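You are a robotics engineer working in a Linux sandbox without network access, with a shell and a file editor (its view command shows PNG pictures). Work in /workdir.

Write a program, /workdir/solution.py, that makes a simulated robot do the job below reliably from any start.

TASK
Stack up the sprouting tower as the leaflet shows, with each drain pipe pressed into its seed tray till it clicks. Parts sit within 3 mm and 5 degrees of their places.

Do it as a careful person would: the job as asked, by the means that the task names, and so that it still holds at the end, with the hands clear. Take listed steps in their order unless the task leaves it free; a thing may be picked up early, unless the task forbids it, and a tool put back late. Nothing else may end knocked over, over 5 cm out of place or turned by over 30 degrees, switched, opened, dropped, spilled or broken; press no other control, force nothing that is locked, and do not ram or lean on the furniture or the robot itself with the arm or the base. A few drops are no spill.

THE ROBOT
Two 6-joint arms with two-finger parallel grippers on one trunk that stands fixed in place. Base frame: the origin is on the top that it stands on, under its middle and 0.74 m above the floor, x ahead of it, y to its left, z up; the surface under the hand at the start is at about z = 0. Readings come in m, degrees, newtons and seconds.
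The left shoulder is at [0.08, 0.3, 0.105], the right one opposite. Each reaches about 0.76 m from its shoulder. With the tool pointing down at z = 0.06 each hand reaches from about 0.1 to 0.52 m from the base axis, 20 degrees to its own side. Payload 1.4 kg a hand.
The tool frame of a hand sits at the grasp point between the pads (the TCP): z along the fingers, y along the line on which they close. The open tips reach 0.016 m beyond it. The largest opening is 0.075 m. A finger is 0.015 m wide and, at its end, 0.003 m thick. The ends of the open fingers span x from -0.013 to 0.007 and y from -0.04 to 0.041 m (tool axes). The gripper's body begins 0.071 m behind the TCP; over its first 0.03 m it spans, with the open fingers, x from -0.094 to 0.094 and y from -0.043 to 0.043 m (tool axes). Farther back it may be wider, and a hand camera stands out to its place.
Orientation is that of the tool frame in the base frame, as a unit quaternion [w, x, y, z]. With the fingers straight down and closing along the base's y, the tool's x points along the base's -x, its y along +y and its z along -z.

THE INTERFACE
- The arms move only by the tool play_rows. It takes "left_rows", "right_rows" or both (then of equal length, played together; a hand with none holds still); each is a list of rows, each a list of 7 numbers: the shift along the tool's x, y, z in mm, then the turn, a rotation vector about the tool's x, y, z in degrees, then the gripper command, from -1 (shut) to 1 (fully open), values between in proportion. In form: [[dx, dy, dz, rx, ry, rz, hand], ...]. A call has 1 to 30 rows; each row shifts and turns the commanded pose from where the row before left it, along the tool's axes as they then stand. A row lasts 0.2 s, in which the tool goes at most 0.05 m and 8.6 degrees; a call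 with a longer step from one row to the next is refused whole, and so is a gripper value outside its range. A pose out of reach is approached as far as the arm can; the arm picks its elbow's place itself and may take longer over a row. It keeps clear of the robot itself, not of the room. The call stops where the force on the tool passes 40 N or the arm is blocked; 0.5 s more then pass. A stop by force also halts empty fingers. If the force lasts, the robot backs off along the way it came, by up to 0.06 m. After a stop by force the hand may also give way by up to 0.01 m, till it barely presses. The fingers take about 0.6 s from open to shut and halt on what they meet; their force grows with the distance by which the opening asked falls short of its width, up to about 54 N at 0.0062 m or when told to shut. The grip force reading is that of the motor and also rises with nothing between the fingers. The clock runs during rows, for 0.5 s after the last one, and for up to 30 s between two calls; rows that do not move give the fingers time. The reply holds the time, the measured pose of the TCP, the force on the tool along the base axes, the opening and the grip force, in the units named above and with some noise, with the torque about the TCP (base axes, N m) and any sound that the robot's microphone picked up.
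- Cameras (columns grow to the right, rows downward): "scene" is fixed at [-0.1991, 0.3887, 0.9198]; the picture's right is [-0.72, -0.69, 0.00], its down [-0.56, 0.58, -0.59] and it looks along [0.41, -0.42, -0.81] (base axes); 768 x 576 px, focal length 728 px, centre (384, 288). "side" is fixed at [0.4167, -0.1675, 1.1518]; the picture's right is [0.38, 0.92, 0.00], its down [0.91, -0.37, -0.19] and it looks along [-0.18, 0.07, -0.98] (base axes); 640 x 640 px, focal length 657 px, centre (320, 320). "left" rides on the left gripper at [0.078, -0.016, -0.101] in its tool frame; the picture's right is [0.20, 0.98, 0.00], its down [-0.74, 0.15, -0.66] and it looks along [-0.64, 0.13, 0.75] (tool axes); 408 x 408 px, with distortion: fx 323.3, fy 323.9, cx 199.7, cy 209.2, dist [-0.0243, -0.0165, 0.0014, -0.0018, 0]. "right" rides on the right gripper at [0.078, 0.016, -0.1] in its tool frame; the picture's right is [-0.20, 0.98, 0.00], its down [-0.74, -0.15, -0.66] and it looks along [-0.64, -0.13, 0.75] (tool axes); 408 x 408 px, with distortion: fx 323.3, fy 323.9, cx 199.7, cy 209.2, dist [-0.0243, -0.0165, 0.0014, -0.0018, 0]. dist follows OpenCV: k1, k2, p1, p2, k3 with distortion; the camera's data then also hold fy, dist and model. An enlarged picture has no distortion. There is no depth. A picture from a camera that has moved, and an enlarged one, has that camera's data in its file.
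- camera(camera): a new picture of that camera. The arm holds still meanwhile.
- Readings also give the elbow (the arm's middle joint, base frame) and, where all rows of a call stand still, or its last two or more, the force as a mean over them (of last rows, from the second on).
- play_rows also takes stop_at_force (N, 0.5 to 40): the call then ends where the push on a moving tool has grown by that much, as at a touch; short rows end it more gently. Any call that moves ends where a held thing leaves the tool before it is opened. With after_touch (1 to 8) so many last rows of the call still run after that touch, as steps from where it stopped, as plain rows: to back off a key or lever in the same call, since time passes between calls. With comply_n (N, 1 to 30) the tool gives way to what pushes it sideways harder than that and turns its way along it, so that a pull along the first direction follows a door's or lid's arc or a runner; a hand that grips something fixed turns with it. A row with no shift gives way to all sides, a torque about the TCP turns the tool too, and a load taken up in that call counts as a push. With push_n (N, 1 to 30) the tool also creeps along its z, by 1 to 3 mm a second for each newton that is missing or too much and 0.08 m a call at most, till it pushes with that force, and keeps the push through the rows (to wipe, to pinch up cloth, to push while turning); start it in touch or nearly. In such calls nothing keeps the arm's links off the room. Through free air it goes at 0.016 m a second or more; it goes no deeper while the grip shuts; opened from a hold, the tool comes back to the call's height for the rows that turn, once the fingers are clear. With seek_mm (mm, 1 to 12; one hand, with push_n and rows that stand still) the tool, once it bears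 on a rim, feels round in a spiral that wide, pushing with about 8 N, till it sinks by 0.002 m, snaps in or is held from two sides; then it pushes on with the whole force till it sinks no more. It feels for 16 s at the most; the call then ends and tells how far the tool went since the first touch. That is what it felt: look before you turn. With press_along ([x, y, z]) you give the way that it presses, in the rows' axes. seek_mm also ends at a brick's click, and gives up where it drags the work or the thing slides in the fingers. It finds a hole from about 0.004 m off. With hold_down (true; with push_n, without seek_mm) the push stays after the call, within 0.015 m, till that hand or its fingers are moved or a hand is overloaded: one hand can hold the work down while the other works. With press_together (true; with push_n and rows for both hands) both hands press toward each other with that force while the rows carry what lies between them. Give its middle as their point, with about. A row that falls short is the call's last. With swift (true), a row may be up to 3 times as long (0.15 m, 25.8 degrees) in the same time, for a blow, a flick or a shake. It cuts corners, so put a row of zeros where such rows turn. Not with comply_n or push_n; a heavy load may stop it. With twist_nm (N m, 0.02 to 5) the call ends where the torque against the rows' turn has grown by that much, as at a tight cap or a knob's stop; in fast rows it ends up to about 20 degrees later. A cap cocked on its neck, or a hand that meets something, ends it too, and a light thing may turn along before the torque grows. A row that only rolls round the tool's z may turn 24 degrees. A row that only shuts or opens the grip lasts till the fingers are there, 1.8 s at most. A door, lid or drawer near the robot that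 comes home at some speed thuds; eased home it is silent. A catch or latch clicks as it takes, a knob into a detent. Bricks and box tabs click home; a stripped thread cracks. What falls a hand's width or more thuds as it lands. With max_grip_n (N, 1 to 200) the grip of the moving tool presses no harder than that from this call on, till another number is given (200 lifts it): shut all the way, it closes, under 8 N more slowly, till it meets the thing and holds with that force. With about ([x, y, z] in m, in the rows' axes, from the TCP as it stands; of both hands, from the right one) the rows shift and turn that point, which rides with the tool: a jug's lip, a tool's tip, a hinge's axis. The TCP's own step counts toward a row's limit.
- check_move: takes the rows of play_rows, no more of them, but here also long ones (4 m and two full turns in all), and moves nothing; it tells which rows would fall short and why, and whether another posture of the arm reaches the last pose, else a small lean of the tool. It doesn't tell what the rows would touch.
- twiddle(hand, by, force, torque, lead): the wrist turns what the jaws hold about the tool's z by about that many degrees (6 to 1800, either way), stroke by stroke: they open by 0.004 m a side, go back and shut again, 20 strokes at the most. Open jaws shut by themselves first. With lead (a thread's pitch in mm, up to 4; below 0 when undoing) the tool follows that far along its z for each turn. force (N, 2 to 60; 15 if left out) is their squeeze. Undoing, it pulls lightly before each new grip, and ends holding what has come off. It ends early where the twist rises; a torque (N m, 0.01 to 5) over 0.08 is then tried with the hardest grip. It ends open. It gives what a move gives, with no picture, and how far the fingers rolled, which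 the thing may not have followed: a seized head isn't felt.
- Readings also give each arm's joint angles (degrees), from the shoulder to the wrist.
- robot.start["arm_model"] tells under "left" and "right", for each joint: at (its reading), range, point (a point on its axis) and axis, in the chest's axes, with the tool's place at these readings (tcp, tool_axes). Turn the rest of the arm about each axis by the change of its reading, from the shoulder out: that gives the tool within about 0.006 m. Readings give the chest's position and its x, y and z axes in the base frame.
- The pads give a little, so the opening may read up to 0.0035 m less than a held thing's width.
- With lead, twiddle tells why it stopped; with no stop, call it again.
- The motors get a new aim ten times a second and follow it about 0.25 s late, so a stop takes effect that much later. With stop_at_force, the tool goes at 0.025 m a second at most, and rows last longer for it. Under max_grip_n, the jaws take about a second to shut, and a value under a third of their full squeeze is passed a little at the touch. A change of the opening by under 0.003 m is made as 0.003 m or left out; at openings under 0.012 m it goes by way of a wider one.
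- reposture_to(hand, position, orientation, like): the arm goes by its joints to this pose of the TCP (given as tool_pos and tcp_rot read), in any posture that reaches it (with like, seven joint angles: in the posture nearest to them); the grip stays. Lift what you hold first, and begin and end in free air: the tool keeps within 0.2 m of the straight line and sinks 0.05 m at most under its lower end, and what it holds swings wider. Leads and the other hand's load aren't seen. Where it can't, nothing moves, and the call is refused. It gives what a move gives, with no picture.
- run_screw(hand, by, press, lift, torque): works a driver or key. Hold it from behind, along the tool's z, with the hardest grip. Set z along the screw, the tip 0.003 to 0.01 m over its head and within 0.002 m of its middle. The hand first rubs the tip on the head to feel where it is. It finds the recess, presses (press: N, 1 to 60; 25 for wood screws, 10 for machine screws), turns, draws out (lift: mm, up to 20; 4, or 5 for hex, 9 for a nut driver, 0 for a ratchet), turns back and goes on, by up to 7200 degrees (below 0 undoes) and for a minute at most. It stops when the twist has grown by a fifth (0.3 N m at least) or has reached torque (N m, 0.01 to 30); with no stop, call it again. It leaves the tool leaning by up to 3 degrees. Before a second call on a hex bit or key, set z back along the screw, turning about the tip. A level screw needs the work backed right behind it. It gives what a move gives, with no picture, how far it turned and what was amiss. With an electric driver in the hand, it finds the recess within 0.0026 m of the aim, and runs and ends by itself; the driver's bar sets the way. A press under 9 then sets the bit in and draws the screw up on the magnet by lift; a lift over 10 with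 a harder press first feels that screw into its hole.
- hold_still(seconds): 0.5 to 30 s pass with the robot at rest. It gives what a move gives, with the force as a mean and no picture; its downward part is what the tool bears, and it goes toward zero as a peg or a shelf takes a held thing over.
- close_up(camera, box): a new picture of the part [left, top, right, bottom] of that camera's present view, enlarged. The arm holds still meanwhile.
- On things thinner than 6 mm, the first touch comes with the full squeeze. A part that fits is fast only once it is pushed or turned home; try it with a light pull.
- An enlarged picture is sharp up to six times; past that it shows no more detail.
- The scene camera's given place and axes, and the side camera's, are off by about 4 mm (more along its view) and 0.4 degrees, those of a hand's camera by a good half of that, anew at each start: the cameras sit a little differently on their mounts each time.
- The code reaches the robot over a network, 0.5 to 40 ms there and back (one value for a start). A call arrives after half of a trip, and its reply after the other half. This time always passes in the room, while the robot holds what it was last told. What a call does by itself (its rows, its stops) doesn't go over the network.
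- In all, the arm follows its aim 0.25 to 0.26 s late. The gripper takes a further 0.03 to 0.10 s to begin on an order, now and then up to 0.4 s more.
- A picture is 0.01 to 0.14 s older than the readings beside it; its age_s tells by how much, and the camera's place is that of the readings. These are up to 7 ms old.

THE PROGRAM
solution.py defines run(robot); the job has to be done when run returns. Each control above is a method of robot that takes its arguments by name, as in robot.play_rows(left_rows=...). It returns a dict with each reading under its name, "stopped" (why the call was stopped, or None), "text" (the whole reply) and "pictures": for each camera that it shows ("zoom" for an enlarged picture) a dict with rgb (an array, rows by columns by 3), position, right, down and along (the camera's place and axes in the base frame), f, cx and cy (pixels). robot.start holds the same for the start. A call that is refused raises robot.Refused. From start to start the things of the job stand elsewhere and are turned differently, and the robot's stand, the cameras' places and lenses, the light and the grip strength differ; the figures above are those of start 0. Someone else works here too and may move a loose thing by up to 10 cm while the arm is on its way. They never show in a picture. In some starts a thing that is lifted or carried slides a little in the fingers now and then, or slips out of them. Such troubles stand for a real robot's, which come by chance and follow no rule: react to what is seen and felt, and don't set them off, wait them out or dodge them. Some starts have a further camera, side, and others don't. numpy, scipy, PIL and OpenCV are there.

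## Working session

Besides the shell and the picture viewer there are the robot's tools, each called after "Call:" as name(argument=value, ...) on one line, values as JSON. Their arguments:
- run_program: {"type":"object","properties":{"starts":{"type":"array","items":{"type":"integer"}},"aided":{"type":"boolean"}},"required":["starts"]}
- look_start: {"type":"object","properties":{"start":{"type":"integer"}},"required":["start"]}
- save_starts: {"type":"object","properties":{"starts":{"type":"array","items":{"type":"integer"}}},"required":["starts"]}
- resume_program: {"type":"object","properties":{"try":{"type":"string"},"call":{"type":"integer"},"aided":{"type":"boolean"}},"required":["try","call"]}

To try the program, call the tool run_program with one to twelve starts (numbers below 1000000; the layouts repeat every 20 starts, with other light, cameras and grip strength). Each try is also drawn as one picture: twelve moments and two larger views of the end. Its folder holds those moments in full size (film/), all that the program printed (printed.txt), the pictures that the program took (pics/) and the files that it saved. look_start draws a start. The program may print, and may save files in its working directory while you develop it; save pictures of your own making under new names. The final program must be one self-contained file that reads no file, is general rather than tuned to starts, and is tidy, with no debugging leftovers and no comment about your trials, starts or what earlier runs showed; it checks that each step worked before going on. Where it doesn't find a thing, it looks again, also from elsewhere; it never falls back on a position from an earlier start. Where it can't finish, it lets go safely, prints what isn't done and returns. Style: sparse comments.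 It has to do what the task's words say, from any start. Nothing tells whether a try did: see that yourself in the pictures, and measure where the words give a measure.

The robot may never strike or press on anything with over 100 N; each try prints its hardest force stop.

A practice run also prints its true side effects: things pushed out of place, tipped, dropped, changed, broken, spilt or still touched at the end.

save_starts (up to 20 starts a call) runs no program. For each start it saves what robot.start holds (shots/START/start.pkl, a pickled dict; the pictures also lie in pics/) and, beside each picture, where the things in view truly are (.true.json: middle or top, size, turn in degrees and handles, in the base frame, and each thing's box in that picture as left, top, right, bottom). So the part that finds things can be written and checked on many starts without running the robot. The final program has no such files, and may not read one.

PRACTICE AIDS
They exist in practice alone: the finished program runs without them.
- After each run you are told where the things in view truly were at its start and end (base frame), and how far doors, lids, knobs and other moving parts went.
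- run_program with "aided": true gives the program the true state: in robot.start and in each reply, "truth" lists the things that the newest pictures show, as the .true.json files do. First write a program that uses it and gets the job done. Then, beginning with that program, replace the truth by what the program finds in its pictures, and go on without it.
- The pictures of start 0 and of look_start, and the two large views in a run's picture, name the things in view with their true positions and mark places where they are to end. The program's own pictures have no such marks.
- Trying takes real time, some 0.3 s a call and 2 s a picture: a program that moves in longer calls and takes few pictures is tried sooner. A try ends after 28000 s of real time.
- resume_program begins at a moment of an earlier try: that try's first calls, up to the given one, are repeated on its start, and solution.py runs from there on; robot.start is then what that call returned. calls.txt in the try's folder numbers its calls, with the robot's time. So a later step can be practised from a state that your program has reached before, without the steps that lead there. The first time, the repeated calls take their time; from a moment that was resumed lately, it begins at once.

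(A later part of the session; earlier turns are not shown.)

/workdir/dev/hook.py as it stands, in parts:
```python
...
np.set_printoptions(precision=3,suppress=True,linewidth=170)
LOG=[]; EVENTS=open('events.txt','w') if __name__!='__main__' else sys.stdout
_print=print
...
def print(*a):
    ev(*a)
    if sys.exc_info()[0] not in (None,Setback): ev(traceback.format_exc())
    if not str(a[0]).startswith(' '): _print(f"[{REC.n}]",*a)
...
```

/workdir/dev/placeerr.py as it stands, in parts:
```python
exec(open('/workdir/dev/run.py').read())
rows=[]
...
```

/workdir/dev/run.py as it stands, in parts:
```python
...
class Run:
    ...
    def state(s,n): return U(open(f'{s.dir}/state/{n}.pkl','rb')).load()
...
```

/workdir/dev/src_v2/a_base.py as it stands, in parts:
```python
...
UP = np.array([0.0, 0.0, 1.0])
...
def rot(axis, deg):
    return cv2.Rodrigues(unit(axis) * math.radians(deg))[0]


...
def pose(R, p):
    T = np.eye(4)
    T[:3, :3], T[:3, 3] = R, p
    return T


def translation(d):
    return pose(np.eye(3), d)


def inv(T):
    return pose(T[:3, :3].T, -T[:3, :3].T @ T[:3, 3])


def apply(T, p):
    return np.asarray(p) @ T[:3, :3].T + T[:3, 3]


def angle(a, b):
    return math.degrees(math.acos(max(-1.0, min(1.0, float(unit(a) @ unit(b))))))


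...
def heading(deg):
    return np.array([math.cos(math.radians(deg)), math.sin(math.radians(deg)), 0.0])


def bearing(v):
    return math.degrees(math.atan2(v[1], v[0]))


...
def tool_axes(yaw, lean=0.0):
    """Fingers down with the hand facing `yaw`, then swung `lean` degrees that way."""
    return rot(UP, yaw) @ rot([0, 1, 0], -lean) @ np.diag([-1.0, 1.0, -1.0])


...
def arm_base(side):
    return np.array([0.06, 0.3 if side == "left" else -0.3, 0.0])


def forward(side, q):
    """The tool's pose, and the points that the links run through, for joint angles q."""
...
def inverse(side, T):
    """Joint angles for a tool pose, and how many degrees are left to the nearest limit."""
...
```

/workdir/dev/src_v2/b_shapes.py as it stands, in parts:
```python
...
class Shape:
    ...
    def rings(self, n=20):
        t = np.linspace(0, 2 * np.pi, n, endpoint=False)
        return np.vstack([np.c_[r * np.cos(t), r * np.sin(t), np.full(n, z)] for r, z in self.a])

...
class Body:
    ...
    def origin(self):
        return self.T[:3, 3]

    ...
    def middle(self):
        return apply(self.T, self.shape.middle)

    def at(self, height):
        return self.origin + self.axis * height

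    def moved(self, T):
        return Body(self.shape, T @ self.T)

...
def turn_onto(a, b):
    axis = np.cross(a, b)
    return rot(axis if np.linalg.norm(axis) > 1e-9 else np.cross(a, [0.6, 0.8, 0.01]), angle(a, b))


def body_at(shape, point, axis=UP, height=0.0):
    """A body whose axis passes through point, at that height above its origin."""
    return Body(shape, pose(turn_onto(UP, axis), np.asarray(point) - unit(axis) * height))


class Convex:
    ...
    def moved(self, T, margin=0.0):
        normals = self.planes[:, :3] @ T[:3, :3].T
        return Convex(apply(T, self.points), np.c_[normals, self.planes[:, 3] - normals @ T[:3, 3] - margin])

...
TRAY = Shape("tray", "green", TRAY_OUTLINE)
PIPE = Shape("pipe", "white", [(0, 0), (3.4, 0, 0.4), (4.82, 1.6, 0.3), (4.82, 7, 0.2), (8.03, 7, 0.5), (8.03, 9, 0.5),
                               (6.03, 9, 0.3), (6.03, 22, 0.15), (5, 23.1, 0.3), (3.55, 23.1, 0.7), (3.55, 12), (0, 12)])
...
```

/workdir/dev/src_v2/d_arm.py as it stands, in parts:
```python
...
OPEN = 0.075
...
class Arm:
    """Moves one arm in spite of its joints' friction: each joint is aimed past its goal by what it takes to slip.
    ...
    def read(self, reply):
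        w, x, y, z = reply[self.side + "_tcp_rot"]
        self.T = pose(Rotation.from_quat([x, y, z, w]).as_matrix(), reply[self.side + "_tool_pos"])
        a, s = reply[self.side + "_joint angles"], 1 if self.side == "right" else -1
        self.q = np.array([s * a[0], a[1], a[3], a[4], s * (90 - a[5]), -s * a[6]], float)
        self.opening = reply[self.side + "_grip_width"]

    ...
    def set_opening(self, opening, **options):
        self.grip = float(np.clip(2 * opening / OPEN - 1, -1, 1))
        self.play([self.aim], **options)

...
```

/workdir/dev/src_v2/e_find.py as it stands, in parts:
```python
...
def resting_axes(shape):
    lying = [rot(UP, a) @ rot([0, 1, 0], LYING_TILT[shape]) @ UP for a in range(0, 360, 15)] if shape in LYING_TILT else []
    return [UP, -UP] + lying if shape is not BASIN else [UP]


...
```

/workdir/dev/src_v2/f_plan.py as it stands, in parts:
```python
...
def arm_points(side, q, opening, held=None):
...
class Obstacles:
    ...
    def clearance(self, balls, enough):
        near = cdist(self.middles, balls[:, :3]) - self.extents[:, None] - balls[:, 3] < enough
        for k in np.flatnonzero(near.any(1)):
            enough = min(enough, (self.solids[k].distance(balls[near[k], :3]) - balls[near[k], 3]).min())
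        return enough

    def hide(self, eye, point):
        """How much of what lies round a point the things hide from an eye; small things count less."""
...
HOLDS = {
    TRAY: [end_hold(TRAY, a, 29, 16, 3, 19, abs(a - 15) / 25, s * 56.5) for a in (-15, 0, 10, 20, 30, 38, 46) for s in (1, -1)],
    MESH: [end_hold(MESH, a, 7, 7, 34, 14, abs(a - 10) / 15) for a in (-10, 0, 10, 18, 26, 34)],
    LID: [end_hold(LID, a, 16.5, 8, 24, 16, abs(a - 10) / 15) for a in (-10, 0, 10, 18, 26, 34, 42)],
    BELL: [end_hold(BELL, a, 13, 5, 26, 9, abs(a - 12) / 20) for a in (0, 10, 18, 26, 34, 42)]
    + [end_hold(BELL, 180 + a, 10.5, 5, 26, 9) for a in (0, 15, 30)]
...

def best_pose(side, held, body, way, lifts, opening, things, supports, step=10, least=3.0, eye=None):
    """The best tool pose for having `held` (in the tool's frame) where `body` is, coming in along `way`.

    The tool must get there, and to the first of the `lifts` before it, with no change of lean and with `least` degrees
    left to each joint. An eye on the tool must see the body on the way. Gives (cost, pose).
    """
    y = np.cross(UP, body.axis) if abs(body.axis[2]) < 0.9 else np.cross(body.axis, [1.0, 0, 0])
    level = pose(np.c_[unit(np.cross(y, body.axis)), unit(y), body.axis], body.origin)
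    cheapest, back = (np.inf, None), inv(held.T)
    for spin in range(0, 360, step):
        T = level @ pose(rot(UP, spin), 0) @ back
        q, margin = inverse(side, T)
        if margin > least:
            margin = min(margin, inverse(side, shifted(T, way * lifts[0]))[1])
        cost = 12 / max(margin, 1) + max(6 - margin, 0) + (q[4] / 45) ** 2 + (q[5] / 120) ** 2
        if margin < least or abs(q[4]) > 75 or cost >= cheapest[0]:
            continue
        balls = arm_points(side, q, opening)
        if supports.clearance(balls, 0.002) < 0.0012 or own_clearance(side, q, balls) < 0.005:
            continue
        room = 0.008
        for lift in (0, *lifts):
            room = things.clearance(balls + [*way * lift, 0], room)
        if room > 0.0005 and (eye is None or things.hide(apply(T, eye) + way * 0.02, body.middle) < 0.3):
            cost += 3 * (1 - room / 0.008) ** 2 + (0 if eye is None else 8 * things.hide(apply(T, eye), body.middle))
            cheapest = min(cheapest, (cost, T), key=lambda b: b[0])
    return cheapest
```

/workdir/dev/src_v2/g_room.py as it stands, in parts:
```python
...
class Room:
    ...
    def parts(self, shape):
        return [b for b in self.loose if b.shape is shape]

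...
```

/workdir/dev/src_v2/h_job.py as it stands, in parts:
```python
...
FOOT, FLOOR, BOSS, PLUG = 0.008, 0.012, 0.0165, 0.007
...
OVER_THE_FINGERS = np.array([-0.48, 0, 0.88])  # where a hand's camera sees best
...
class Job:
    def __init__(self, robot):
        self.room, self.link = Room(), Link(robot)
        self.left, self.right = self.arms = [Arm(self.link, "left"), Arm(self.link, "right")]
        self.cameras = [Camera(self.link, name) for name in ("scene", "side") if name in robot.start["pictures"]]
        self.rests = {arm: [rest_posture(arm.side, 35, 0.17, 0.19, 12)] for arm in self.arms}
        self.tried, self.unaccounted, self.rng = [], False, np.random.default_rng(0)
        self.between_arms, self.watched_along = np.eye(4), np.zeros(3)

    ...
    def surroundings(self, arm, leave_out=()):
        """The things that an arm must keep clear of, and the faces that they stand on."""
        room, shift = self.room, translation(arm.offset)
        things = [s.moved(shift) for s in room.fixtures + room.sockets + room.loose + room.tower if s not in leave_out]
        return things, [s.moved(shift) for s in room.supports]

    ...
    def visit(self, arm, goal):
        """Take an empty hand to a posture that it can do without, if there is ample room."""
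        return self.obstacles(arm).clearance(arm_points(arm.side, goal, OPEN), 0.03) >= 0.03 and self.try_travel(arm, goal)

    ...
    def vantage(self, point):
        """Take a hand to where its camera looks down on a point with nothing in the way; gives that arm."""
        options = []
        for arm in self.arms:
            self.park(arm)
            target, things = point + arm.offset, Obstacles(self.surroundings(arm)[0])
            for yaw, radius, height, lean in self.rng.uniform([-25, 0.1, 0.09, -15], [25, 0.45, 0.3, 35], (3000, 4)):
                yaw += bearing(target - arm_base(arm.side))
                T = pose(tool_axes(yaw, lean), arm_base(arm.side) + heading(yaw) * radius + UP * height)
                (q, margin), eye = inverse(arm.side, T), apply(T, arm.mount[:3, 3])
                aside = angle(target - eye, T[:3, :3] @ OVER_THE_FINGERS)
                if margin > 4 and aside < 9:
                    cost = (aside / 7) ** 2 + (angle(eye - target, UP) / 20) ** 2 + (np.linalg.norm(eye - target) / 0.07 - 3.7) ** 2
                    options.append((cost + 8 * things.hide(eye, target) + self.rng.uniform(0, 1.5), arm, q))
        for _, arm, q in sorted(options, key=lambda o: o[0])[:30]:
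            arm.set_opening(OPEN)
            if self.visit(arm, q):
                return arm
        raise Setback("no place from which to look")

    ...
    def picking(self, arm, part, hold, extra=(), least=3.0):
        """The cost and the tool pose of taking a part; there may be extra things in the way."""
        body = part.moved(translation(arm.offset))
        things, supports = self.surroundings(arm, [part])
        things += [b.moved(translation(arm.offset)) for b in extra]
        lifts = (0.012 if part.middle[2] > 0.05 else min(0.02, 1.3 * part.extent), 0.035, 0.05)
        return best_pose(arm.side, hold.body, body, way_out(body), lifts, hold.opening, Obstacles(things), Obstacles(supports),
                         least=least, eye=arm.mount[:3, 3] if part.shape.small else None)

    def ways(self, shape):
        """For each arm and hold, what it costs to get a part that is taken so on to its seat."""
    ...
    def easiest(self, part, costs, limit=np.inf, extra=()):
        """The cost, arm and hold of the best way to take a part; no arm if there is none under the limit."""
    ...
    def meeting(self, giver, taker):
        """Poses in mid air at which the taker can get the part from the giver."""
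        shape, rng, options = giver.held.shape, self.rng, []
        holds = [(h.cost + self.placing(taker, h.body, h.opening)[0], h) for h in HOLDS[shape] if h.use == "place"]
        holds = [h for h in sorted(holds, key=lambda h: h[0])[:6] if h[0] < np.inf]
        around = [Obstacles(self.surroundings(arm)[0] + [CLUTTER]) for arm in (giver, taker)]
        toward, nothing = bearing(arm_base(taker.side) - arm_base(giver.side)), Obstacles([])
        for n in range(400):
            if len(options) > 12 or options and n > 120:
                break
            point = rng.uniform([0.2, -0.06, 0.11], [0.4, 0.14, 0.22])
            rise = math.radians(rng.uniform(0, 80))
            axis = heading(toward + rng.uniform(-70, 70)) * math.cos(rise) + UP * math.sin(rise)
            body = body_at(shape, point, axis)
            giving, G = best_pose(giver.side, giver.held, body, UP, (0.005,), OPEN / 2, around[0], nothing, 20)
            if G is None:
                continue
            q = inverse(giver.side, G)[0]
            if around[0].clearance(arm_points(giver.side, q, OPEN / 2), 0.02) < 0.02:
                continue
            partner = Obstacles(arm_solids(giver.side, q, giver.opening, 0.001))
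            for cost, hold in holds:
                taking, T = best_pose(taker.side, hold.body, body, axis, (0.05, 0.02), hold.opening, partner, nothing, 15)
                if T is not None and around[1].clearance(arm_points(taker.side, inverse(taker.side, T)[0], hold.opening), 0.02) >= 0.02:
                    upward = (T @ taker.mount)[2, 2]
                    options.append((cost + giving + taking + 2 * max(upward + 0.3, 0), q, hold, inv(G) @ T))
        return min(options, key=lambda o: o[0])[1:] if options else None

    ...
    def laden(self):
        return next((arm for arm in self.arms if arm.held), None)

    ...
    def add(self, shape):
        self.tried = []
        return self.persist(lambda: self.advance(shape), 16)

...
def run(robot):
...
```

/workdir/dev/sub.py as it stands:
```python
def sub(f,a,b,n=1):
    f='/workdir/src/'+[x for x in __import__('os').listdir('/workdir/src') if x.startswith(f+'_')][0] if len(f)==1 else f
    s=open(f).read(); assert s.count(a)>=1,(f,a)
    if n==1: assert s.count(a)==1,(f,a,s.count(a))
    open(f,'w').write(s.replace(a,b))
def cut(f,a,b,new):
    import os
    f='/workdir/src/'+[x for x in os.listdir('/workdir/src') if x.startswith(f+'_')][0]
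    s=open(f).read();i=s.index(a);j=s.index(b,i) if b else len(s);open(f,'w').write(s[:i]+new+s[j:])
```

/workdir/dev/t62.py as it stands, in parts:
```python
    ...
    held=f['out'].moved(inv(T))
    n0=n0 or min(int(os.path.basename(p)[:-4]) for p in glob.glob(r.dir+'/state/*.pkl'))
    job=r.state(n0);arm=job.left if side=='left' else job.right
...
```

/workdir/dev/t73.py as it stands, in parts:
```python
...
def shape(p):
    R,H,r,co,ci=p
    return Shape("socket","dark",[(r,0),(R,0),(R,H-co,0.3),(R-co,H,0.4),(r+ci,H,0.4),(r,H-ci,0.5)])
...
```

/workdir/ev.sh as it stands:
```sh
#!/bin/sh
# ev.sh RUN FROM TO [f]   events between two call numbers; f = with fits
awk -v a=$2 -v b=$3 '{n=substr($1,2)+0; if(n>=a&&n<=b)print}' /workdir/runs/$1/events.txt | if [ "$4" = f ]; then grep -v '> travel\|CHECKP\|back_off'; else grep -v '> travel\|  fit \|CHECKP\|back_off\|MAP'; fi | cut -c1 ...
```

View /tmp/m.png

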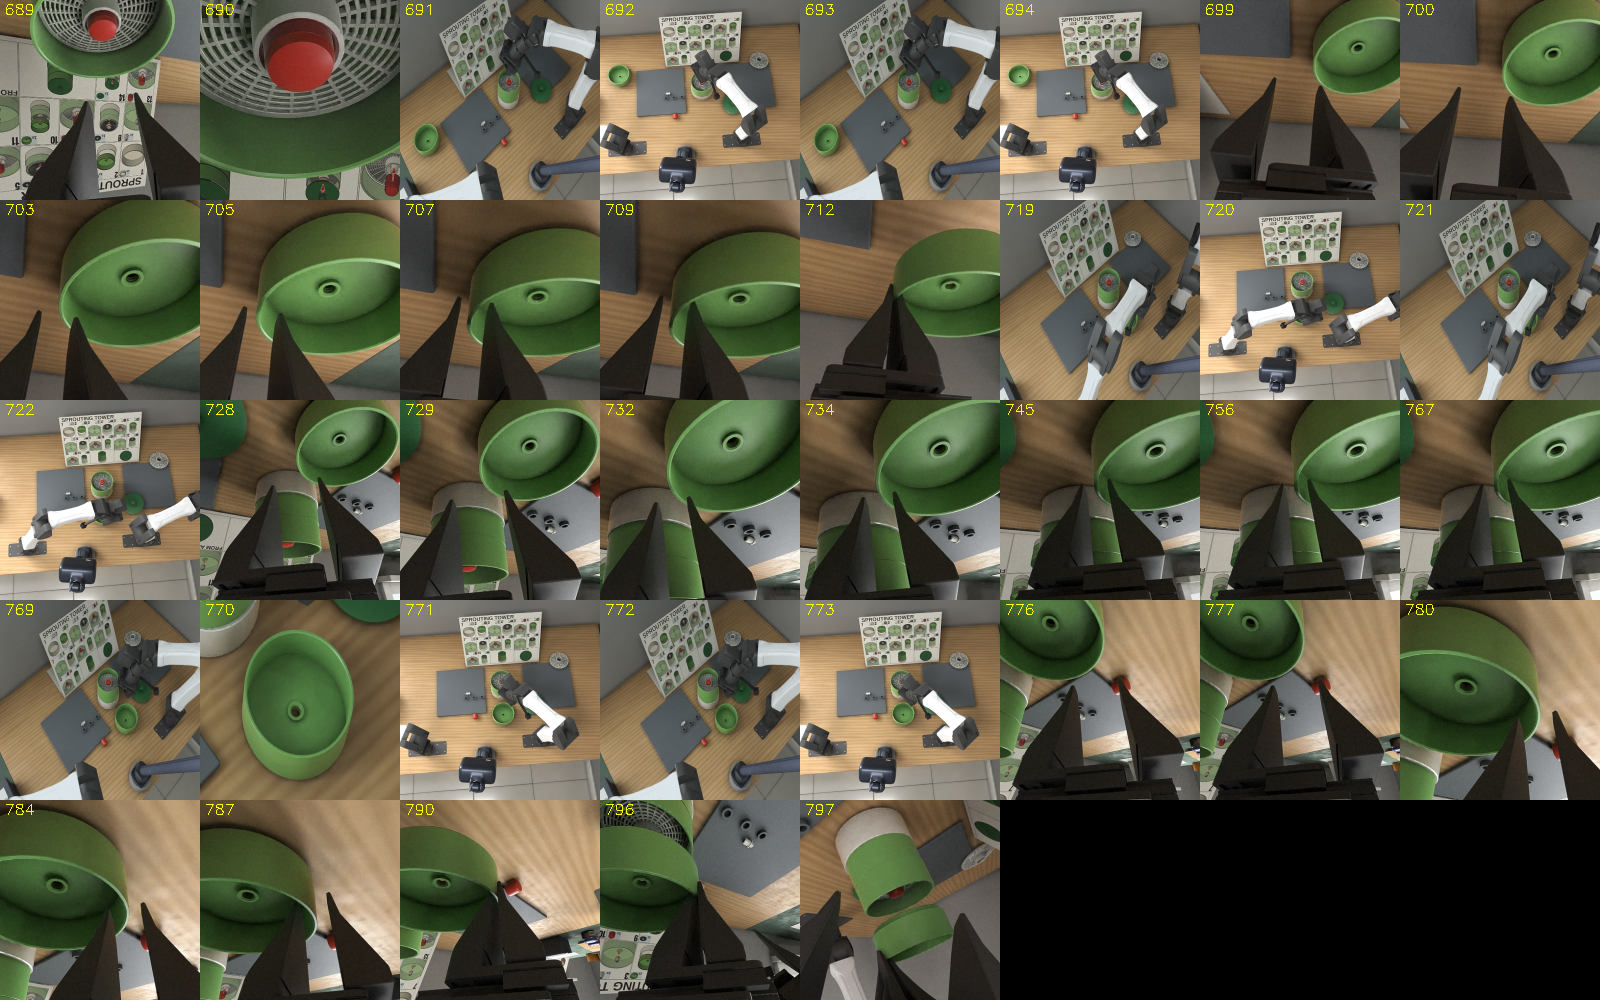

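```bash
cd /workdir && for f in $(grep -l "left the tool" runs/*/printed.txt); do d=$(dirname $f); echo "== $d"; grep "left the tool" $f | head -2 | cut -c1-110; [ -f $d/events.txt ] && grep -B12 -m1 "STOP.*left the tool" $d/events.txt | grep '> ' | tail -2 | cut -c1-120; done; echo; grep -c "did not get round" runs/0{23,24,25,26,27,28,29,30,31}*/printed.txt | grep -v ":0"; sed -n 1,62p src/g_room.py; sed -n 84,180p src/g_room.py
```

```text
== runs/017_start26
<run_path>.Setback: the right arm stopped: stopped in row 10 (right hand): the held thing left the tool; the c
[715 734s] > travel left [90.    11.819 77.484 65.697  0.    -0.   ]
[717 744s] > travel right [-70.    -18.033 104.538  73.495  -0.     -0.   ]
== runs/022_start72
[525] Setback: the right arm stopped: stopped in row 11 (right hand): the held thing left the tool; the comman
[519 592s] > travel left [90.    11.819 77.484 65.697  0.    -0.   ]
[521 605s] > travel right [ 79.22  -28.126 121.68   68.899  -9.307 -27.824]
== runs/022_start90
[74] Setback: the right arm stopped: stopped in row 11 (right hand): the held thing left the tool; the command
[72 87s] > resting_place right
[72 87s] > travel right [-41.402  33.642  79.03   82.731  37.753 -49.332]
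== runs/026_start131
[355] Setback: the right arm stopped: stopped in row 9 (right hand): the held thing left the tool; the command
[344 375s] > sight right tray@[0.245 0.201 0.032]/0,53
[346 376s] > close_in right tray@[0.244 0.201 0.036]/2,-41
== runs/029_start160
[137] Setback: the left arm stopped: stopped in row 7 (left hand): the held thing left the tool; the commanded
[134 181s] > meeting left right
[134 181s] > travel left [-19.613   0.955 118.328  44.306 -59.156  92.454]
== runs/031_start232
Setback: the right arm stopped: stopped in row 7 (left hand): the held thing left the tool; the commanded pose

runs/023_start85/printed.txt:1
runs/023_start92/printed.txt:1
runs/024_start68/printed.txt:1
runs/025_start102/printed.txt:1
runs/027_start148/printed.txt:1
runs/028_start203/printed.txt:1
runs/028_start207/printed.txt:1
runs/031_start235/printed.txt:1


# ---------------------------------------------------------------- the map of the room

COUNT = {BASIN: 1, TRAY: 3, PIPE: 3, MESH: 3, BELL: 3, LID: 1}
TABLE = box((-1, 2), (-2, 2), (-0.2, 0))
CLUTTER = box((0.1, 0.7), (-0.8, 0.8), (0, 0.06))
MAST = [bar([0, 0, 0], [0, 0, 0.06], 0.048), bar([-0.01, 0, 0.1], [-0.15, 0, 0.8], 0.033)]
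BOARD = box((-BOARD_HALF, BOARD_HALF), (-BOARD_HALF, BOARD_HALF), (0, BOARD_TOP))
SOCKET = Shape("socket", "dark", [(5.4, 0), (9.4, 0), (9.4, 9, 0.5), (6.4, 9, 0.4), (5.4, 8, 0.5)])
SOCKET_PLACES = [(-0.045, y, BOARD_TOP) for y in (-0.028, -0.072, -0.116)]
STAND = Convex(np.vstack([LEAFLET_FACE, LEAFLET_FACE[[0, 3]] + [0.2, 0, 0]]))
BEHIND_STAND = box((0.22, 0.5), (-1.2, 1.2), (0, 1))
TABLE_END = -0.63  # the table reaches at least this far to the right, and a wall may stand where it ends
BESIDE_BOARD = box((-0.5, 0.5), (0.33, 0.9), (0, 0.1))


def carrying(a, b):
    """The least motion that takes the body a to where b is."""
    R = turn_onto(a.axis, b.axis)
    return pose(R, b.origin - R @ a.origin)


class Room:
    """Where things are, as the first camera that saw them has it."""

    def __init__(self):
        self.loose, self.tower, self.sockets = [], [], []
        self.plates, self.table_end = {}, TABLE_END
        self.supports, self.fixtures, self.screens = [TABLE], [], []

    def find_furniture(self, view, offset):
        free = open_mask(view, view.hiders)
        for name, face, colour, low, high in (("leaflet", LEAFLET_FACE, "white", (0.35, -0.35), (0.68, 0.1)),
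                                              ("tray board", BOARD_FACE, "dark", (0.2, -0.08), (0.5, 0.3)),
                                              ("mesh board", BOARD_FACE, "dark", (0.2, -0.58), (0.5, -0.2))):
            if self.plates.get(name, (None, 0))[1] < 0.3:
                T, quality = find_plate(view, face, colour, free, np.array(low), np.array(high))
                if quality > self.plates.get(name, (None, 0.2 if colour == "white" else 0.1))[1]:
                    self.plates[name] = (shifted(T, -offset * [1, 1, 0]), quality)
        places = {name: T for name, (T, _) in self.plates.items()}
        self.supports = [TABLE] + [BOARD.moved(T) for name, T in places.items() if name != "leaflet"]
        self.table_end = min(self.table_end, table_end(view, free))
        self.fixtures, self.screens = MAST + [box((-1, 1), (-2, self.table_end), (0, 1))], list(MAST)
        if "leaflet" in places:
            self.screens.append(STAND.moved(places["leaflet"], 0.006))
            self.fixtures += [STAND.moved(places["leaflet"], 0.003), BEHIND_STAND.moved(places["leaflet"])]
        if "tray board" in places:
            self.sockets = [body_at(SOCKET, apply(places["tray board"], p)) for p in SOCKET_PLACES]
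            self.fixtures.append(BESIDE_BOARD.moved(places["tray board"]))

    def parts(self, shape):
        return [b for b in self.loose if b.shape is shape]

    def missing(self):
        return [shape for shape, n in COUNT.items() if sum(b.shape is shape for b in self.loose + self.tower) < n]

    def base(self):
        if not self.tower:
            raise Setback("the basin is nowhere to be seen")
        return [b for b in self.tower if b.shape in (BASIN, TRAY)][-1]


    def recognise(self, eye, view, group, spot, others):
        """Take a closer look at a patch of colour; gives the part that it is, if any."""
        close = eye.look(hull(body_at(group[0], spot, UP, group[0].middle[2]), 0.014), view.hiders)
        options = []
        for shape in group:
            point = close.on_level(close.project(spot), 0.005 + eye.offset[2] + shape.middle[2])
            body = identify(close, shape, point, others, 0.006)
            if body.score > 0.5 and body.seen > 60:
                colour = {TRAY: 0.25, LID: -0.25}.get(shape, 0) * greenness(close, body)
                options.append((body.score + colour, body))
        if options:
            rank, body = max(options, key=lambda o: o[0])
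            if rank > 0.55 and share_seen(close, body) > 0.4:
                return body

    def view(self, eye, hiders):
        return eye.look(None, hiders + [s.moved(translation(eye.offset)) for s in self.screens])

    def in_view(self, eye, view, parts, share):
        """Those of the parts that this view shows: each with its body there and what stands round it."""
        placed = {b: b.moved(translation(eye.offset)) for b in self.loose + self.tower}
        for part in parts:
            others = [body for b, body in placed.items() if b is not part and not b.shape.small]
            if share_seen(view, placed[part], others) > share:
                yield part, placed[part], others

    def rough_offset(self, eye, view, near):
        """The shift of the map that best lays the things round a point on their colours."""
        shifts = np.dstack([*np.meshgrid(*[np.linspace(-0.05, 0.05, 41)] * 2), np.zeros((41, 41))]).reshape(-1, 3)
        score = -67 * ((shifts - eye.offset)[:, :2] ** 2).sum(1) - 44 * (shifts ** 2).sum(1)
        free = open_mask(view, view.hiders)
        for body in self.loose + (self.outline(self.base()) if self.tower else []):
            if view.depth(body.middle) > 0.05 and view.inside(view.project(body.middle), -100):
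                match = cv2.dilate(np.maximum(outline_match(view, body, shifts, free), 0).reshape(41, 41), np.ones((3, 3)))
                score += cv2.GaussianBlur(match, (0, 0), 1.5).ravel() / (1 + (np.linalg.norm(body.middle - near) / 0.1) ** 2)
        return shifts[score.argmax()]

    def register(self, eye, view, near=None):
        """Learn a camera's offset from the parts that it sees; with `near`, from those round that point."""
        offsets = []
        if near is not None:
            eye.offset = self.rough_offset(eye, view, near)
        parts = [b for b in self.loose + self.tower[:len(self.tower) == 1] if near is not None or not b.shape.small]
        parts.sort(key=lambda b: 0 if near is None else np.linalg.norm(b.middle - near))
        for part, body, others in self.in_view(eye, view, parts, 0.55):
            if part.shape.small:
                middle = nearest_patch(view, body, 0.25)
            else:
                seen = fit(body, [view], np.diag([0.012, 0.012, 0.004]), 4, others)
                middle = seen.middle if seen.score > 0.5 else None
            if middle is not None:
                offsets.append((middle - part.middle) * [1, 1, 0])
            if len(offsets) == 5:
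                break
        if offsets:
            offsets = np.array(offsets)
            votes = np.exp(-0.5 * (cdist(offsets, offsets) / 0.008) ** 2)
            best = np.argmax(votes.sum(1) - 20 * np.linalg.norm(offsets - eye.offset, axis=1))
            eye.offset = np.clip(votes[best] @ offsets / votes[best].sum(), -0.045, 0.045)

    def forget_moved(self, eye, view):
        for part, body, others in list(self.in_view(eye, view, self.loose + self.tower[:len(self.tower) == 1], 0.65)):
            if part.shape.small:
                there = colour_share(view, body) > 0.35
            else:
                seen = fit(body, [view], 0.004, 3, others)
                there = seen.score > 0.4 and np.linalg.norm(seen.middle - body.middle) < 0.012
            if not there:
                (self.loose if part in self.loose else self.tower).remove(part)

    def search(self, eye, view, wanted, slack=0.0):
        """Add the wanted kinds of part that this view shows and the map lacks. The view may be off by `slack`."""
        shift = translation(eye.offset)
        for group in ((TRAY, LID), (MESH, BASIN), (BELL,), (PIPE,)):
            if not set(group) & set(wanted) & set(self.missing()):
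                continue
            known = [b.moved(shift) for b in self.loose + self.tower]
            free = open_mask(view, view.hiders, -0.004 if group[0].colour == "white" else 0.02)
            for spot in colour_spots(view, group[0], free, known):
                guess = body_at(group[0], spot, UP, group[0].middle[2])
                if set(group) & set(self.missing()) and not any(b.shape in group and self.overlap(guess, b, slack) for b in known):
                    body = self.recognise(eye, view, group, spot, [b for b in known if not b.shape.small])
                    if body is not None and body.shape in self.missing() and not any(self.overlap(body, b, slack) for b in known):
                        known.append(body)
                        self.enter(self.grounded(body.moved(inv(shift)), view.eye - eye.offset))

    def enter(self, body):
        if body.shape is BASIN:
            self.tower = [body_at(BASIN, body.origin * [1, 1, 0])]
        else:
            self.loose.append(body)

    @staticmethod
    def overlap(a, b, slack=0.0):
        near = 0.011 + slack * (a.shape is b.shape) if a.shape.small or b.shape.small else 0.06
        return np.linalg.norm(a.middle - b.middle) < near
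```

```bash
cd /workdir && for d in 023_start85 023_start92 024_start68 025_start102 027_start148; do echo "== $d"; n=$(grep -m1 "did not get round" runs/$d/events.txt | sed 's/\[\([0-9]*\) .*/\1/'); grep -m1 "MAP" runs/$d/events.txt | sed 's/.*TOWER/TOWER/' | cut -c1-120; W=150 ./ev.sh $d $((n-62)) $n | grep -v "survey\|> choose\|> sight" | tail -9; done; cat runs/028_start203/printed.txt runs/028_start207/printed.txt
```

```text
== 023_start85
TOWER (basin@[ 0.364 -0.13   0.023]/0,0) 1 offsets [0. 0. 0.] [0. 0. 0.]
[169 169s]     TRUE tray(-1,-1,63/1)
[170 169s]    look 0.4 0.0 0.9
[171 170s]     TRUE tray(-1,-1,62/0)
[173 172s]    inspect tray 0.67 0.9 0.3 0.2
[175 172s] < choose (pipe@[ 0.237 -0.115  0.008]/99,23 left hold17) cpu 0.3
[175 172s] > fetch pipe@[ 0.237 -0.115  0.008]/99,23 left
[182 188s] < sight pipe@[ 0.244 -0.087  0.009]/99,28 cpu 0.7
[183 189s] > close_in left pipe@[ 0.244 -0.087  0.009]/99,28
[214 213s] Setback: the fingers did not get round the pipe
== 023_start92
TOWER (basin@[ 0.308 -0.148  0.023]/0,0) 1 offsets [-0.016  0.011  0.   ] [-0.001  0.011  0.   ]
[418 421s]    look 0.2 2.2 0.7
[419 422s]     TRUE tray(1,1,102/0)
[421 424s]    inspect tray 0.73 0.5 0.1 0.3
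[423 424s] < choose (pipe@[0.381 0.125 0.016]/98,-76 left hold20) cpu 0.3
[423 424s] > fetch pipe@[0.381 0.125 0.016]/98,-76 left
[430 439s] < sight pipe@[0.376 0.142 0.011]/102,-79 cpu 0.7
[431 441s] > close_in left pipe@[0.376 0.142 0.011]/102,-79
[456 462s]     TRUE tray@[0.48  0.179 0.031]/9
[469 470s] Setback: the fingers did not get round the pipe
== 024_start68
TOWER (basin@[ 0.341 -0.173  0.023]/0,0) 1 offsets [ 0.004 -0.004  0.   ] [-0.     0.008  0.   ]
[744 817s]     TRUE tray(-3,-1,144/1)
[745 817s]    look 0.8 0.8 0.3
[746 818s]     TRUE tray(-3,-1,142/0)
[748 821s]    inspect tray 0.59 0.6 -1.1 0.6
[750 821s] < choose (pipe@[ 0.336 -0.026  0.015]/99,118 left hold19) cpu 0.2
[750 821s] > fetch pipe@[ 0.336 -0.026  0.015]/99,118 left
[757 834s] < sight pipe@[ 0.343 -0.04   0.02 ]/101,116 cpu 0.8
[759 836s] > close_in left pipe@[ 0.343 -0.04   0.02 ]/101,116
[790 860s] Setback: the fingers did not get round the pipe
== 025_start102
TOWER (basin@[ 0.268 -0.068  0.023]/0,0) 1 offsets [0. 0. 0.] [0. 0. 0.]
[73 93s] > resting_place left
[73 93s] < resting_place ([ 0.167 -0.008  0.021] pipe@[ 0.16  -0.02   0.008]/98,90) cpu 1.6
[75 103s]     TRUE pipe@[ 0.166 -0.015  0.02 ]/99
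[76 105s]     TRUE pipe@[ 0.166 -0.015  0.007]/99
[77 106s]     TRUE pipe@[ 0.164 -0.015  0.007]/98
[81 109s] > fetch pipe@[0.276 0.068 0.015]/98,-141 right
[89 134s] < sight pipe@[0.278 0.063 0.006]/97,-139 cpu 0.8
[91 136s] > close_in right pipe@[0.278 0.063 0.006]/97,-139
[130 167s] Setback: the fingers did not get round the pipe
== 027_start148
TOWER (basin@[ 0.343 -0.179  0.023]/0,0) 1 offsets [0. 0. 0.] [0. 0. 0.]
[51 52s] > fetch pipe@[ 0.337 -0.031  0.016]/99,118 left
[54 75s]     TRUE board@[0.365 0.065 0.009]/0
[57 75s] < sight pipe@[ 0.34  -0.041  0.021]/101,115 cpu 0.9
[59 78s] > close_in left pipe@[ 0.34  -0.041  0.021]/101,115
[89 100s]     TRUE tray@[0.263 0.169 0.031]/9 pipe@[ 0.297 -0.032  0.015]/98 pipe@[ 0.339 -0.034  0.015]/98
[95 104s] Setback: the fingers did not get round the pipe
Setback: the tray is not where it was
Setback: the fingers did not get round the pipe
Setback: the fingers did not get round the pipe
```

```bash
cd /workdir && cat > dev/wall.py <<'E'
exec(open('/workdir/dev/run.py').read())
import time
from multiprocessing import Pool
def case(a):
    name,k,seed=a
    r=Run(name);rng=np.random.default_rng(seed)
    ns=sorted(int(os.path.basename(f)[:-4]) for f in glob.glob(r.dir+'/state/*.pkl'))
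    for n in ns:
        job=r.state(n)
        if len(job.room.tower)==2+4*k and not job.laden(): break
    base=job.base();job.tried=[]
    b=rng.uniform(0,360);turn=rng.choice([90,-90])+rng.normal(0,25)
    ax=resting_axes(PIPE)
    tilt=[x for x in ax if abs(x[2])<0.9][0][2]
    axis=heading(b+turn)*math.sqrt(1-tilt**2)+UP*tilt
    for rad in np.arange(0.05,0.03,-0.0003):
        body=body_at(PIPE,base.at(FLOOR+0.0075)+heading(b)*rad,axis,PIPE.middle[2])
        P=apply(body.T,PIPE.rings(16));body=body.moved(translation(UP*(base.at(FLOOR)[2]-P[:,2].min())))
        if np.linalg.norm((P-base.origin)[:,:2],axis=1).max()<0.055: break
    job.room.loose.append(body)
    c,arm,hold=job.easiest(body,job.ways(PIPE))
    room=None
    if arm:
        T=job.picking(arm,body,hold)[1];room=Obstacles(job.surroundings(arm,[body])[0]).clearance(arm_points(arm.side,inverse(arm.side,T)[0],hold.opening),0.02)
    return f"{name} tier{k} b{b:.0f} turn{turn:.0f} r{rad*1e3:.0f} -> {c:.1f} {arm and arm.side} {hold and (HOLDS[PIPE].index(hold),hold.use)} {room and round(room*1e3,1)}"
if __name__=='__main__':
    names=[os.path.basename(d) for d in sorted(glob.glob('/workdir/runs/030*'))]
    with Pool(os.cpu_count()) as p:
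        for l in p.map(case,[(names[i%12],i//12,i) for i in range(36)]): print(l)
E
nproc; time python3 dev/wall.py; sed -n '/^def resting_axes/,/^$/p' src/e_find.py; sed -n '/^def colour_spots/,/^def [a-z_]*(.*$/p' src/e_find.py | head -50
```

```text
2
030_start136 tier0 b229 turn-74 r45 -> inf None None None
030_start150 tier0 b184 turn-82 r47 -> inf None None None
030_start161 tier0 b94 turn80 r46 -> 27.0 left (51, 'shift') 0.5
030_start163 tier0 b31 turn100 r46 -> inf None None None
030_start164 tier0 b340 turn-48 r43 -> 18.6 right (16, 'pass') 0.6
030_start165 tier0 b290 turn84 r47 -> inf None None None
030_start166 tier0 b194 turn-154 r43 -> 27.4 right (336, 'shift') 2.3
030_start174 tier0 b225 turn-97 r46 -> inf None None None
030_start175 tier0 b118 turn56 r44 -> 32.1 right (403, 'shift') 1.1
030_start182 tier0 b313 turn-131 r44 -> 27.6 left (300, 'shift') 1.2
030_start68 tier0 b344 turn70 r45 -> inf None None None
030_start94 tier0 b46 turn-59 r44 -> 25.3 right (431, 'shift') 1.9
030_start136 tier1 b90 turn-71 r45 -> inf None None None
030_start150 tier1 b311 turn-66 r45 -> 25.8 left (407, 'shift') 1.2
030_start161 tier1 b299 turn-129 r45 -> 28.2 right (300, 'shift') 0.8
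030_start163 tier1 b249 turn-126 r45 -> 32.8 right (360, 'shift') 1.3
030_start164 tier1 b204 turn-64 r45 -> inf None None None
030_start165 tier1 b304 turn77 r46 -> inf None None None
030_start166 tier1 b144 turn107 r46 -> inf None None None
030_start174 tier1 b151 turn100 r46 -> inf None None None
030_start175 tier1 b101 turn125 r45 -> inf None None None
030_start182 tier1 b281 turn45 r43 -> 24.6 left (431, 'shift') 2.7
030_start68 tier1 b132 turn-123 r45 -> inf None None None
030_start94 tier1 b250 turn89 r47 -> inf None None None
030_start136 tier2 b119 turn-119 r45 -> inf None None None
030_start150 tier2 b58 turn-103 r46 -> inf None None None
030_start161 tier2 b177 turn-61 r44 -> inf None None None
030_start163 tier2 b251 turn114 r46 -> inf None None None
030_start164 tier2 b307 turn84 r47 -> inf None None None
030_start165 tier2 b18 turn-94 r46 -> inf None None None
030_start166 tier2 b85 turn-114 r46 -> inf None None None
030_start174 tier2 b325 turn105 r46 -> inf None None None
030_start175 tier2 b58 turn-91 r47 -> inf None None None
030_start182 tier2 b160 turn105 r46 -> inf None None None
030_start68 tier2 b1 turn154 r43 -> 25.5 right (300, 'shift') 1.7
030_start94 tier2 b122 turn-61 r44 -> 26.1 right (431, 'shift') 1.4
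def resting_axes(shape):
    lying = [rot(UP, a) @ rot([0, 1, 0], LYING_TILT[shape]) @ UP for a in range(0, 360, 15)] if shape in LYING_TILT else []
    return [UP, -UP] + lying if shape is not BASIN else [UP]

def colour_spots(view, shape, free, known, z=None):
    """Places where the picture has a patch of the shape's colour and size that no known body accounts for."""
    mask = colour_mask(view, shape.colour)
    for body in known:
        mask[cv2.dilate(silhouette(view, body), np.ones((5, 5))) > 0] = 0
    cell, z = max(shape.radius / 8, 0.002), BOARD_TOP + shape.middle[2] if z is None else z
    x, y = np.meshgrid(*(np.arange(a, b, cell) for a, b in AREA.T))
    points = np.dstack([x, y, 0 * x + z])
    uv = view.project(points)
    seen = (view.sample(uv, free) * view.inside(uv) * (view.depth(points) > 0.03)).astype(np.float32)
    blur = 0.4 * cell * view.f / max(view.eye[2], 0.1)
    cover = view.sample(uv, cv2.GaussianBlur(mask, (0, 0), blur)) * seen
    n = int(2.4 * shape.extent / cell) + 1
    r = np.hypot(*np.mgrid[-n:n + 1, -n:n + 1]) * cell

    def share(region):
        kernel = np.float32(region / region.sum())
        weight = cv2.filter2D(seen, -1, kernel, borderType=cv2.BORDER_CONSTANT)
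        return cv2.filter2D(cover, -1, kernel, borderType=cv2.BORDER_CONSTANT) / np.maximum(weight, 0.55)

    gap = 1.25 if shape.radius > 0.03 else 1.7
    score = share(r < 0.95 * shape.radius) - 0.8 * share((r > gap * shape.extent) & (r < (gap + 0.35) * shape.extent))
    size = int(shape.radius / cell) | 1
    peak = (score >= cv2.dilate(score, np.ones((size, size)))) & (score > (0.15 if shape is MESH else 0.3))
    return list(points[peak][np.argsort(-score[peak])][:8])


def nearest_patch(view, body, least=0.1):
real	2m40.065s
user	4m56.122s
sys	0m0.710s
```

```bash
cd /workdir && cat > /tmp/e1.py <<'E'
import sys;sys.path.insert(0,'/workdir/dev')
from sub import sub
sub('f','''def best_pose(side, held, body, way, lifts, opening, things, supports, step=10, least=3.0, eye=None):''',
'''def best_pose(side, held, body, way, lifts, opening, things, supports, step=10, least=3.0, eye=None, berth=0.0):''')
sub('f','''    left to each joint. An eye on the tool must see the body on the way. Gives (cost, pose).
''','''    left to each joint. An eye on the tool must see the body on the way. Behind its fingers, the hand should give
    the things that wide a berth. Gives (cost, pose).
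''')
sub('f','''            cheapest = min(cheapest, (cost, T), key=lambda b: b[0])
''','''            if berth:
                cost += 5 * (1 - things.clearance(balls[balls[:, 3] > 0.002], berth) / berth) ** 2
            cheapest = min(cheapest, (cost, T), key=lambda b: b[0])
''')
sub('h','''least=least, eye=arm.mount[:3, 3] if part.shape.small else None)''','''least=least, eye=arm.mount[:3, 3] if part.shape.small else None, berth=0.022)''')
sub('h','''        toward, nothing = bearing(arm_base(taker.side) - arm_base(giver.side)), Obstacles([])
''','''        toward, nothing = bearing(arm_base(taker.side) - arm_base(giver.side)), Obstacles([])
        bowls = [b.origin[:2] for b in self.room.tower[:1] + self.room.parts(TRAY)]
''')
sub('h','''                    options.append((cost + giving + taking + 2 * max(upward + 0.3, 0), q, hold, inv(G) @ T))''',
'''                    cost += 40 * max(0.17 - cdist([point[:2]], bowls).min(), 0)  # what falls into a tray is hard to get out
                    options.append((cost + giving + taking + 2 * max(upward + 0.3, 0), q, hold, inv(G) @ T))''')
sub('h','''            for yaw, radius, height, lean in self.rng.uniform([-25, 0.1, 0.09, -15], [25, 0.45, 0.3, 35], (3000, 4)):
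                yaw += bearing(target - arm_base(arm.side))
                T = pose(tool_axes(yaw, lean), arm_base(arm.side) + heading(yaw) * radius + UP * height)
                (q, margin), eye = inverse(arm.side, T), apply(T, arm.mount[:3, 3])
                aside = angle(target - eye, T[:3, :3] @ OVER_THE_FINGERS)
                if margin > 4 and aside < 9:
                    cost = (aside / 7) ** 2 + (angle(eye - target, UP) / 20) ** 2 + (np.linalg.norm(eye - target) / 0.07 - 3.7) ** 2
                    options.append((cost + 8 * things.hide(eye, target) + self.rng.uniform(0, 1.5), arm, q))
        for _, arm, q in sorted(options, key=lambda o: o[0])[:30]:
            arm.set_opening(OPEN)
            if self.visit(arm, q):
                return arm
''','''            for azimuth, tilt, distance, yaw in self.rng.uniform([0, 0, 0.17, 0], [360, 55, 0.33, 360], (2500, 4)):
                sight = rot(heading(azimuth - 90), tilt) @ -UP
                eye, R = target - sight * distance, tool_axes(yaw, 0)
                R = turn_onto(R @ OVER_THE_FINGERS, sight) @ R
                q, margin = inverse(arm.side, pose(R, eye - R @ arm.mount[:3, 3]))
                if margin > 4:
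                    cost = (tilt / 20) ** 2 + (distance / 0.07 - 3.7) ** 2 + (q[4] / 50) ** 2 + (q[5] / 90) ** 2
                    options.append((cost + 8 * things.hide(eye, target) + 12 * sight @ self.looked_along, arm, q, sight))
        for _, arm, q, sight in sorted(options, key=lambda o: o[0])[:60]:
            arm.set_opening(OPEN)
            if self.visit(arm, q):
                self.looked_along = 0.6 * self.looked_along + sight * [1, 1, 0]
                return arm
''')
sub('h','''        """Take a hand to where its camera looks down on a point with nothing in the way; gives that arm."""''',
'''        """Take a hand to where its camera looks down on a point, from a new side and with nothing in the way; gives that arm."""''')
sub('h','''        self.between_arms, self.watched_along = np.eye(4), np.zeros(3)''','''        self.between_arms, self.watched_along, self.looked_along = np.eye(4), np.zeros(3), np.zeros(3)''')
sub('h','''        self.tried = []
        return self.persist''','''        self.tried, self.looked_along = [], np.zeros(3)
        return self.persist''')
E
python3 /tmp/e1.py; sed -n '/^def rot/,/^def inverse/p' src/a_base.py | grep -v '^$' | head -90
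cat > dev/vant.py <<'E'
exec(open('/workdir/dev/run.py').read())
import time
r=Run(sys.argv[1])
ns=sorted(int(os.path.basename(f)[:-4]) for f in glob.glob(r.dir+'/state/*.pkl'))
def sweep(s,c): s.q=c[-1];s.T=forward(s.side,s.q)[0]
Arm.sweep=sweep;Arm.set_opening=lambda s,o:None
for k in range(3):
    for n in ns:
        job=r.state(n)
        if len(job.room.tower)==2+4*k and not job.laden(): break
    for point in (job.base().at(0.034),job.room.loose[k].middle):
        job.looked_along=np.zeros(3);print('tier',k,np.round(point,3))
        for i in range(5):
            t=time.time();a=job.vantage(point);eye=apply(a.T,a.mount[:3,3]);d=point+a.offset-eye
            print('  ',a.side,np.round(a.q),f'tilt {angle(d,-UP):.0f} bearing {bearing(d):.0f} dist {np.linalg.norm(d):.2f} t {time.time()-t:.1f}')
E
python3 dev/vant.py 030_start136
```

```text
def rot(axis, deg):
    return cv2.Rodrigues(unit(axis) * math.radians(deg))[0]
def rotvec(R):
    return np.degrees(Rotation.from_matrix(R).as_rotvec())
def from_rotvec(v):
    return cv2.Rodrigues(np.radians(v))[0]
def pose(R, p):
    T = np.eye(4)
    T[:3, :3], T[:3, 3] = R, p
    return T
def translation(d):
    return pose(np.eye(3), d)
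def inv(T):
    return pose(T[:3, :3].T, -T[:3, :3].T @ T[:3, 3])
def apply(T, p):
    return np.asarray(p) @ T[:3, :3].T + T[:3, 3]
def angle(a, b):
    return math.degrees(math.acos(max(-1.0, min(1.0, float(unit(a) @ unit(b))))))
def leeway(size, *more):
    """Errors to allow for, as columns: `size` every way, and more along the given vectors."""
    return np.column_stack([size * np.eye(3), *more])
def gauge(errors):
    """The matrix that measures a vector in units of a leeway."""
    return np.linalg.inv(np.linalg.cholesky(errors @ errors.T))
def heading(deg):
    return np.array([math.cos(math.radians(deg)), math.sin(math.radians(deg)), 0.0])
def bearing(v):
    return math.degrees(math.atan2(v[1], v[0]))
def wrap(deg):
    return (deg + 180.0) % 360.0 - 180.0
def tool_axes(yaw, lean=0.0):
    """Fingers down with the hand facing `yaw`, then swung `lean` degrees that way."""
    return rot(UP, yaw) @ rot([0, 1, 0], -lean) @ np.diag([-1.0, 1.0, -1.0])
# ---------------------------------------------------------------- kinematics
SHOULDER_R, SHOULDER_Z, UPPER, FORE, FORE_RISE = 0.02, 0.105, 0.264, 0.245, 0.06
WRIST_DROP, WRIST_IN_TOOL = 0.074, np.array([-0.044, 0.0, -0.1663])
Q_LOW = np.array([-148.0, -88.0, 2.0, -88.0, -88.0, -118.0])
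Q_HIGH = np.array([148.0, 118.0, 175.0, 88.0, 88.0, 118.0])
def arm_base(side):
    return np.array([0.06, 0.3 if side == "left" else -0.3, 0.0])
def forward(side, q):
    """The tool's pose, and the points that the links run through, for joint angles q."""
    y = [0, 1, 0]
    R = rot(UP, q[0])
    shoulder = arm_base(side) + R @ [SHOULDER_R, 0, SHOULDER_Z]
    R = R @ rot(y, q[1])
    elbow = shoulder + R @ [0, 0, UPPER]
    R = R @ rot(y, q[2] - 90)
    knee = elbow + R @ [0.05, 0, FORE_RISE]
    wrist = elbow + R @ [FORE, 0, FORE_RISE]
    R = R @ rot(y, q[3] - 90)
    hand = wrist + R @ [0, 0, -WRIST_DROP]
    motor = hand + R @ [0.068, 0, 0]
    R = R @ rot([1, 0, 0], q[4]) @ rot(UP, q[5]) @ np.diag([-1.0, 1.0, -1.0])
    return pose(R, hand - R @ WRIST_IN_TOOL), np.array([shoulder, elbow, knee, wrist, hand, motor])
def inverse(side, T):
tier 0 [ 0.319 -0.109  0.072]
   right [ 12.   6.  96.  80.  25. -64.] tilt 10 bearing 6 dist 0.23 t 1.6
   right [ 60.   9.  88.  82. -28.  93.] tilt 2 bearing -153 dist 0.25 t 1.6
   right [ 56.   9.  86.  82. -23.  85.] tilt 7 bearing 104 dist 0.24 t 1.6
   right [ 16.   2.  94.  82.  21. -83.] tilt 9 bearing -39 dist 0.25 t 1.5
   right [ 60.  15.  86.  83. -29.  69.] tilt 7 bearing 43 dist 0.23 t 1.6
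tier 0 [ 0.271 -0.279  0.025]
   right [-32. -12. 119.  84.  25. -61.] tilt 2 bearing -39 dist 0.25 t 1.5
   right [-31.  -5. 116.  84.  24. -59.] tilt 1 bearing -176 dist 0.24 t 1.4
   right [-34.  -8. 118.  83.  26. -49.] tilt 6 bearing 1 dist 0.24 t 1.6
   right [ 36.   5. 109.  82. -25.  58.] tilt 1 bearing -168 dist 0.23 t 1.5
   right [-30.  -7. 117.  83.  23. -54.] tilt 4 bearing -39 dist 0.24 t 1.6
tier 1 [ 0.319 -0.109  0.112]
   right [ 58.   3.  86.  83. -26.  80.] tilt 14 bearing 67 dist 0.24 t 1.3
   left [-36.  30.  61.  82. -38.  72.] tilt 20 bearing -69 dist 0.24 t 1.3
   right [ 48.   1.  88.  79. -11.  98.] tilt 19 bearing 112 dist 0.22 t 1.3
   left [-76.  29.  55.  80.  32. -99.] tilt 13 bearing -61 dist 0.25 t 1.3
   right [  9.   3.  94.  84.  31. -77.] tilt 6 bearing 35 dist 0.22 t 1.3
tier 1 [ 0.414 -0.294  0.017]
   right [ 16.  25.  75.  82. -20.  64.] tilt 11 bearing 47 dist 0.25 t 1.4
   right [-19.  24.  84.  82.  24. -69.] tilt 3 bearing -105 dist 0.23 t 1.5
   right [-20.  25.  82.  83.  26. -66.] tilt 0 bearing -101 dist 0.23 t 1.5
   right [-22.  21.  86.  82.  29. -70.] tilt 1 bearing 51 dist 0.25 t 1.5
   right [-20.  19.  85.  83.  26. -70.] tilt 3 bearing -41 dist 0.26 t 1.4
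tier 2 [ 0.319 -0.109  0.152]
   right [  3. -13.  99.  83.  38. -95.] tilt 12 bearing 52 dist 0.25 t 1.1
   left [-34.  25.  61.  83. -43.  97.] tilt 16 bearing -97 dist 0.24 t 1.0
   right [ 53.  -5.  85.  83. -19. 105.] tilt 13 bearing 96 dist 0.24 t 1.1
   right [ 61.  -6.  87.  84. -29. 100.] tilt 10 bearing 57 dist 0.25 t 1.0
   right [ 10. -11.  95.  83.  28. -92.] tilt 12 bearing 8 dist 0.23 t 0.9
tier 2 [0.26  0.089 0.021]
   left [-17.   8. 101.  83. -28.  67.] tilt 2 bearing -157 dist 0.25 t 2.2
   left [-16.   3. 106.  79. -29.  61.] tilt 6 bearing -49 dist 0.25 t 2.2
   left [-24.   9.  98.  83. -21.  65.] tilt 6 bearing 43 dist 0.25 t 2.2
   left [-68.  18.  90.  83.  23. -60.] tilt 4 bearing -108 dist 0.23 t 2.5
   left [-23.   7. 100.  81. -21.  57.] tilt 7 bearing 3 dist 0.24 t 2.4
```

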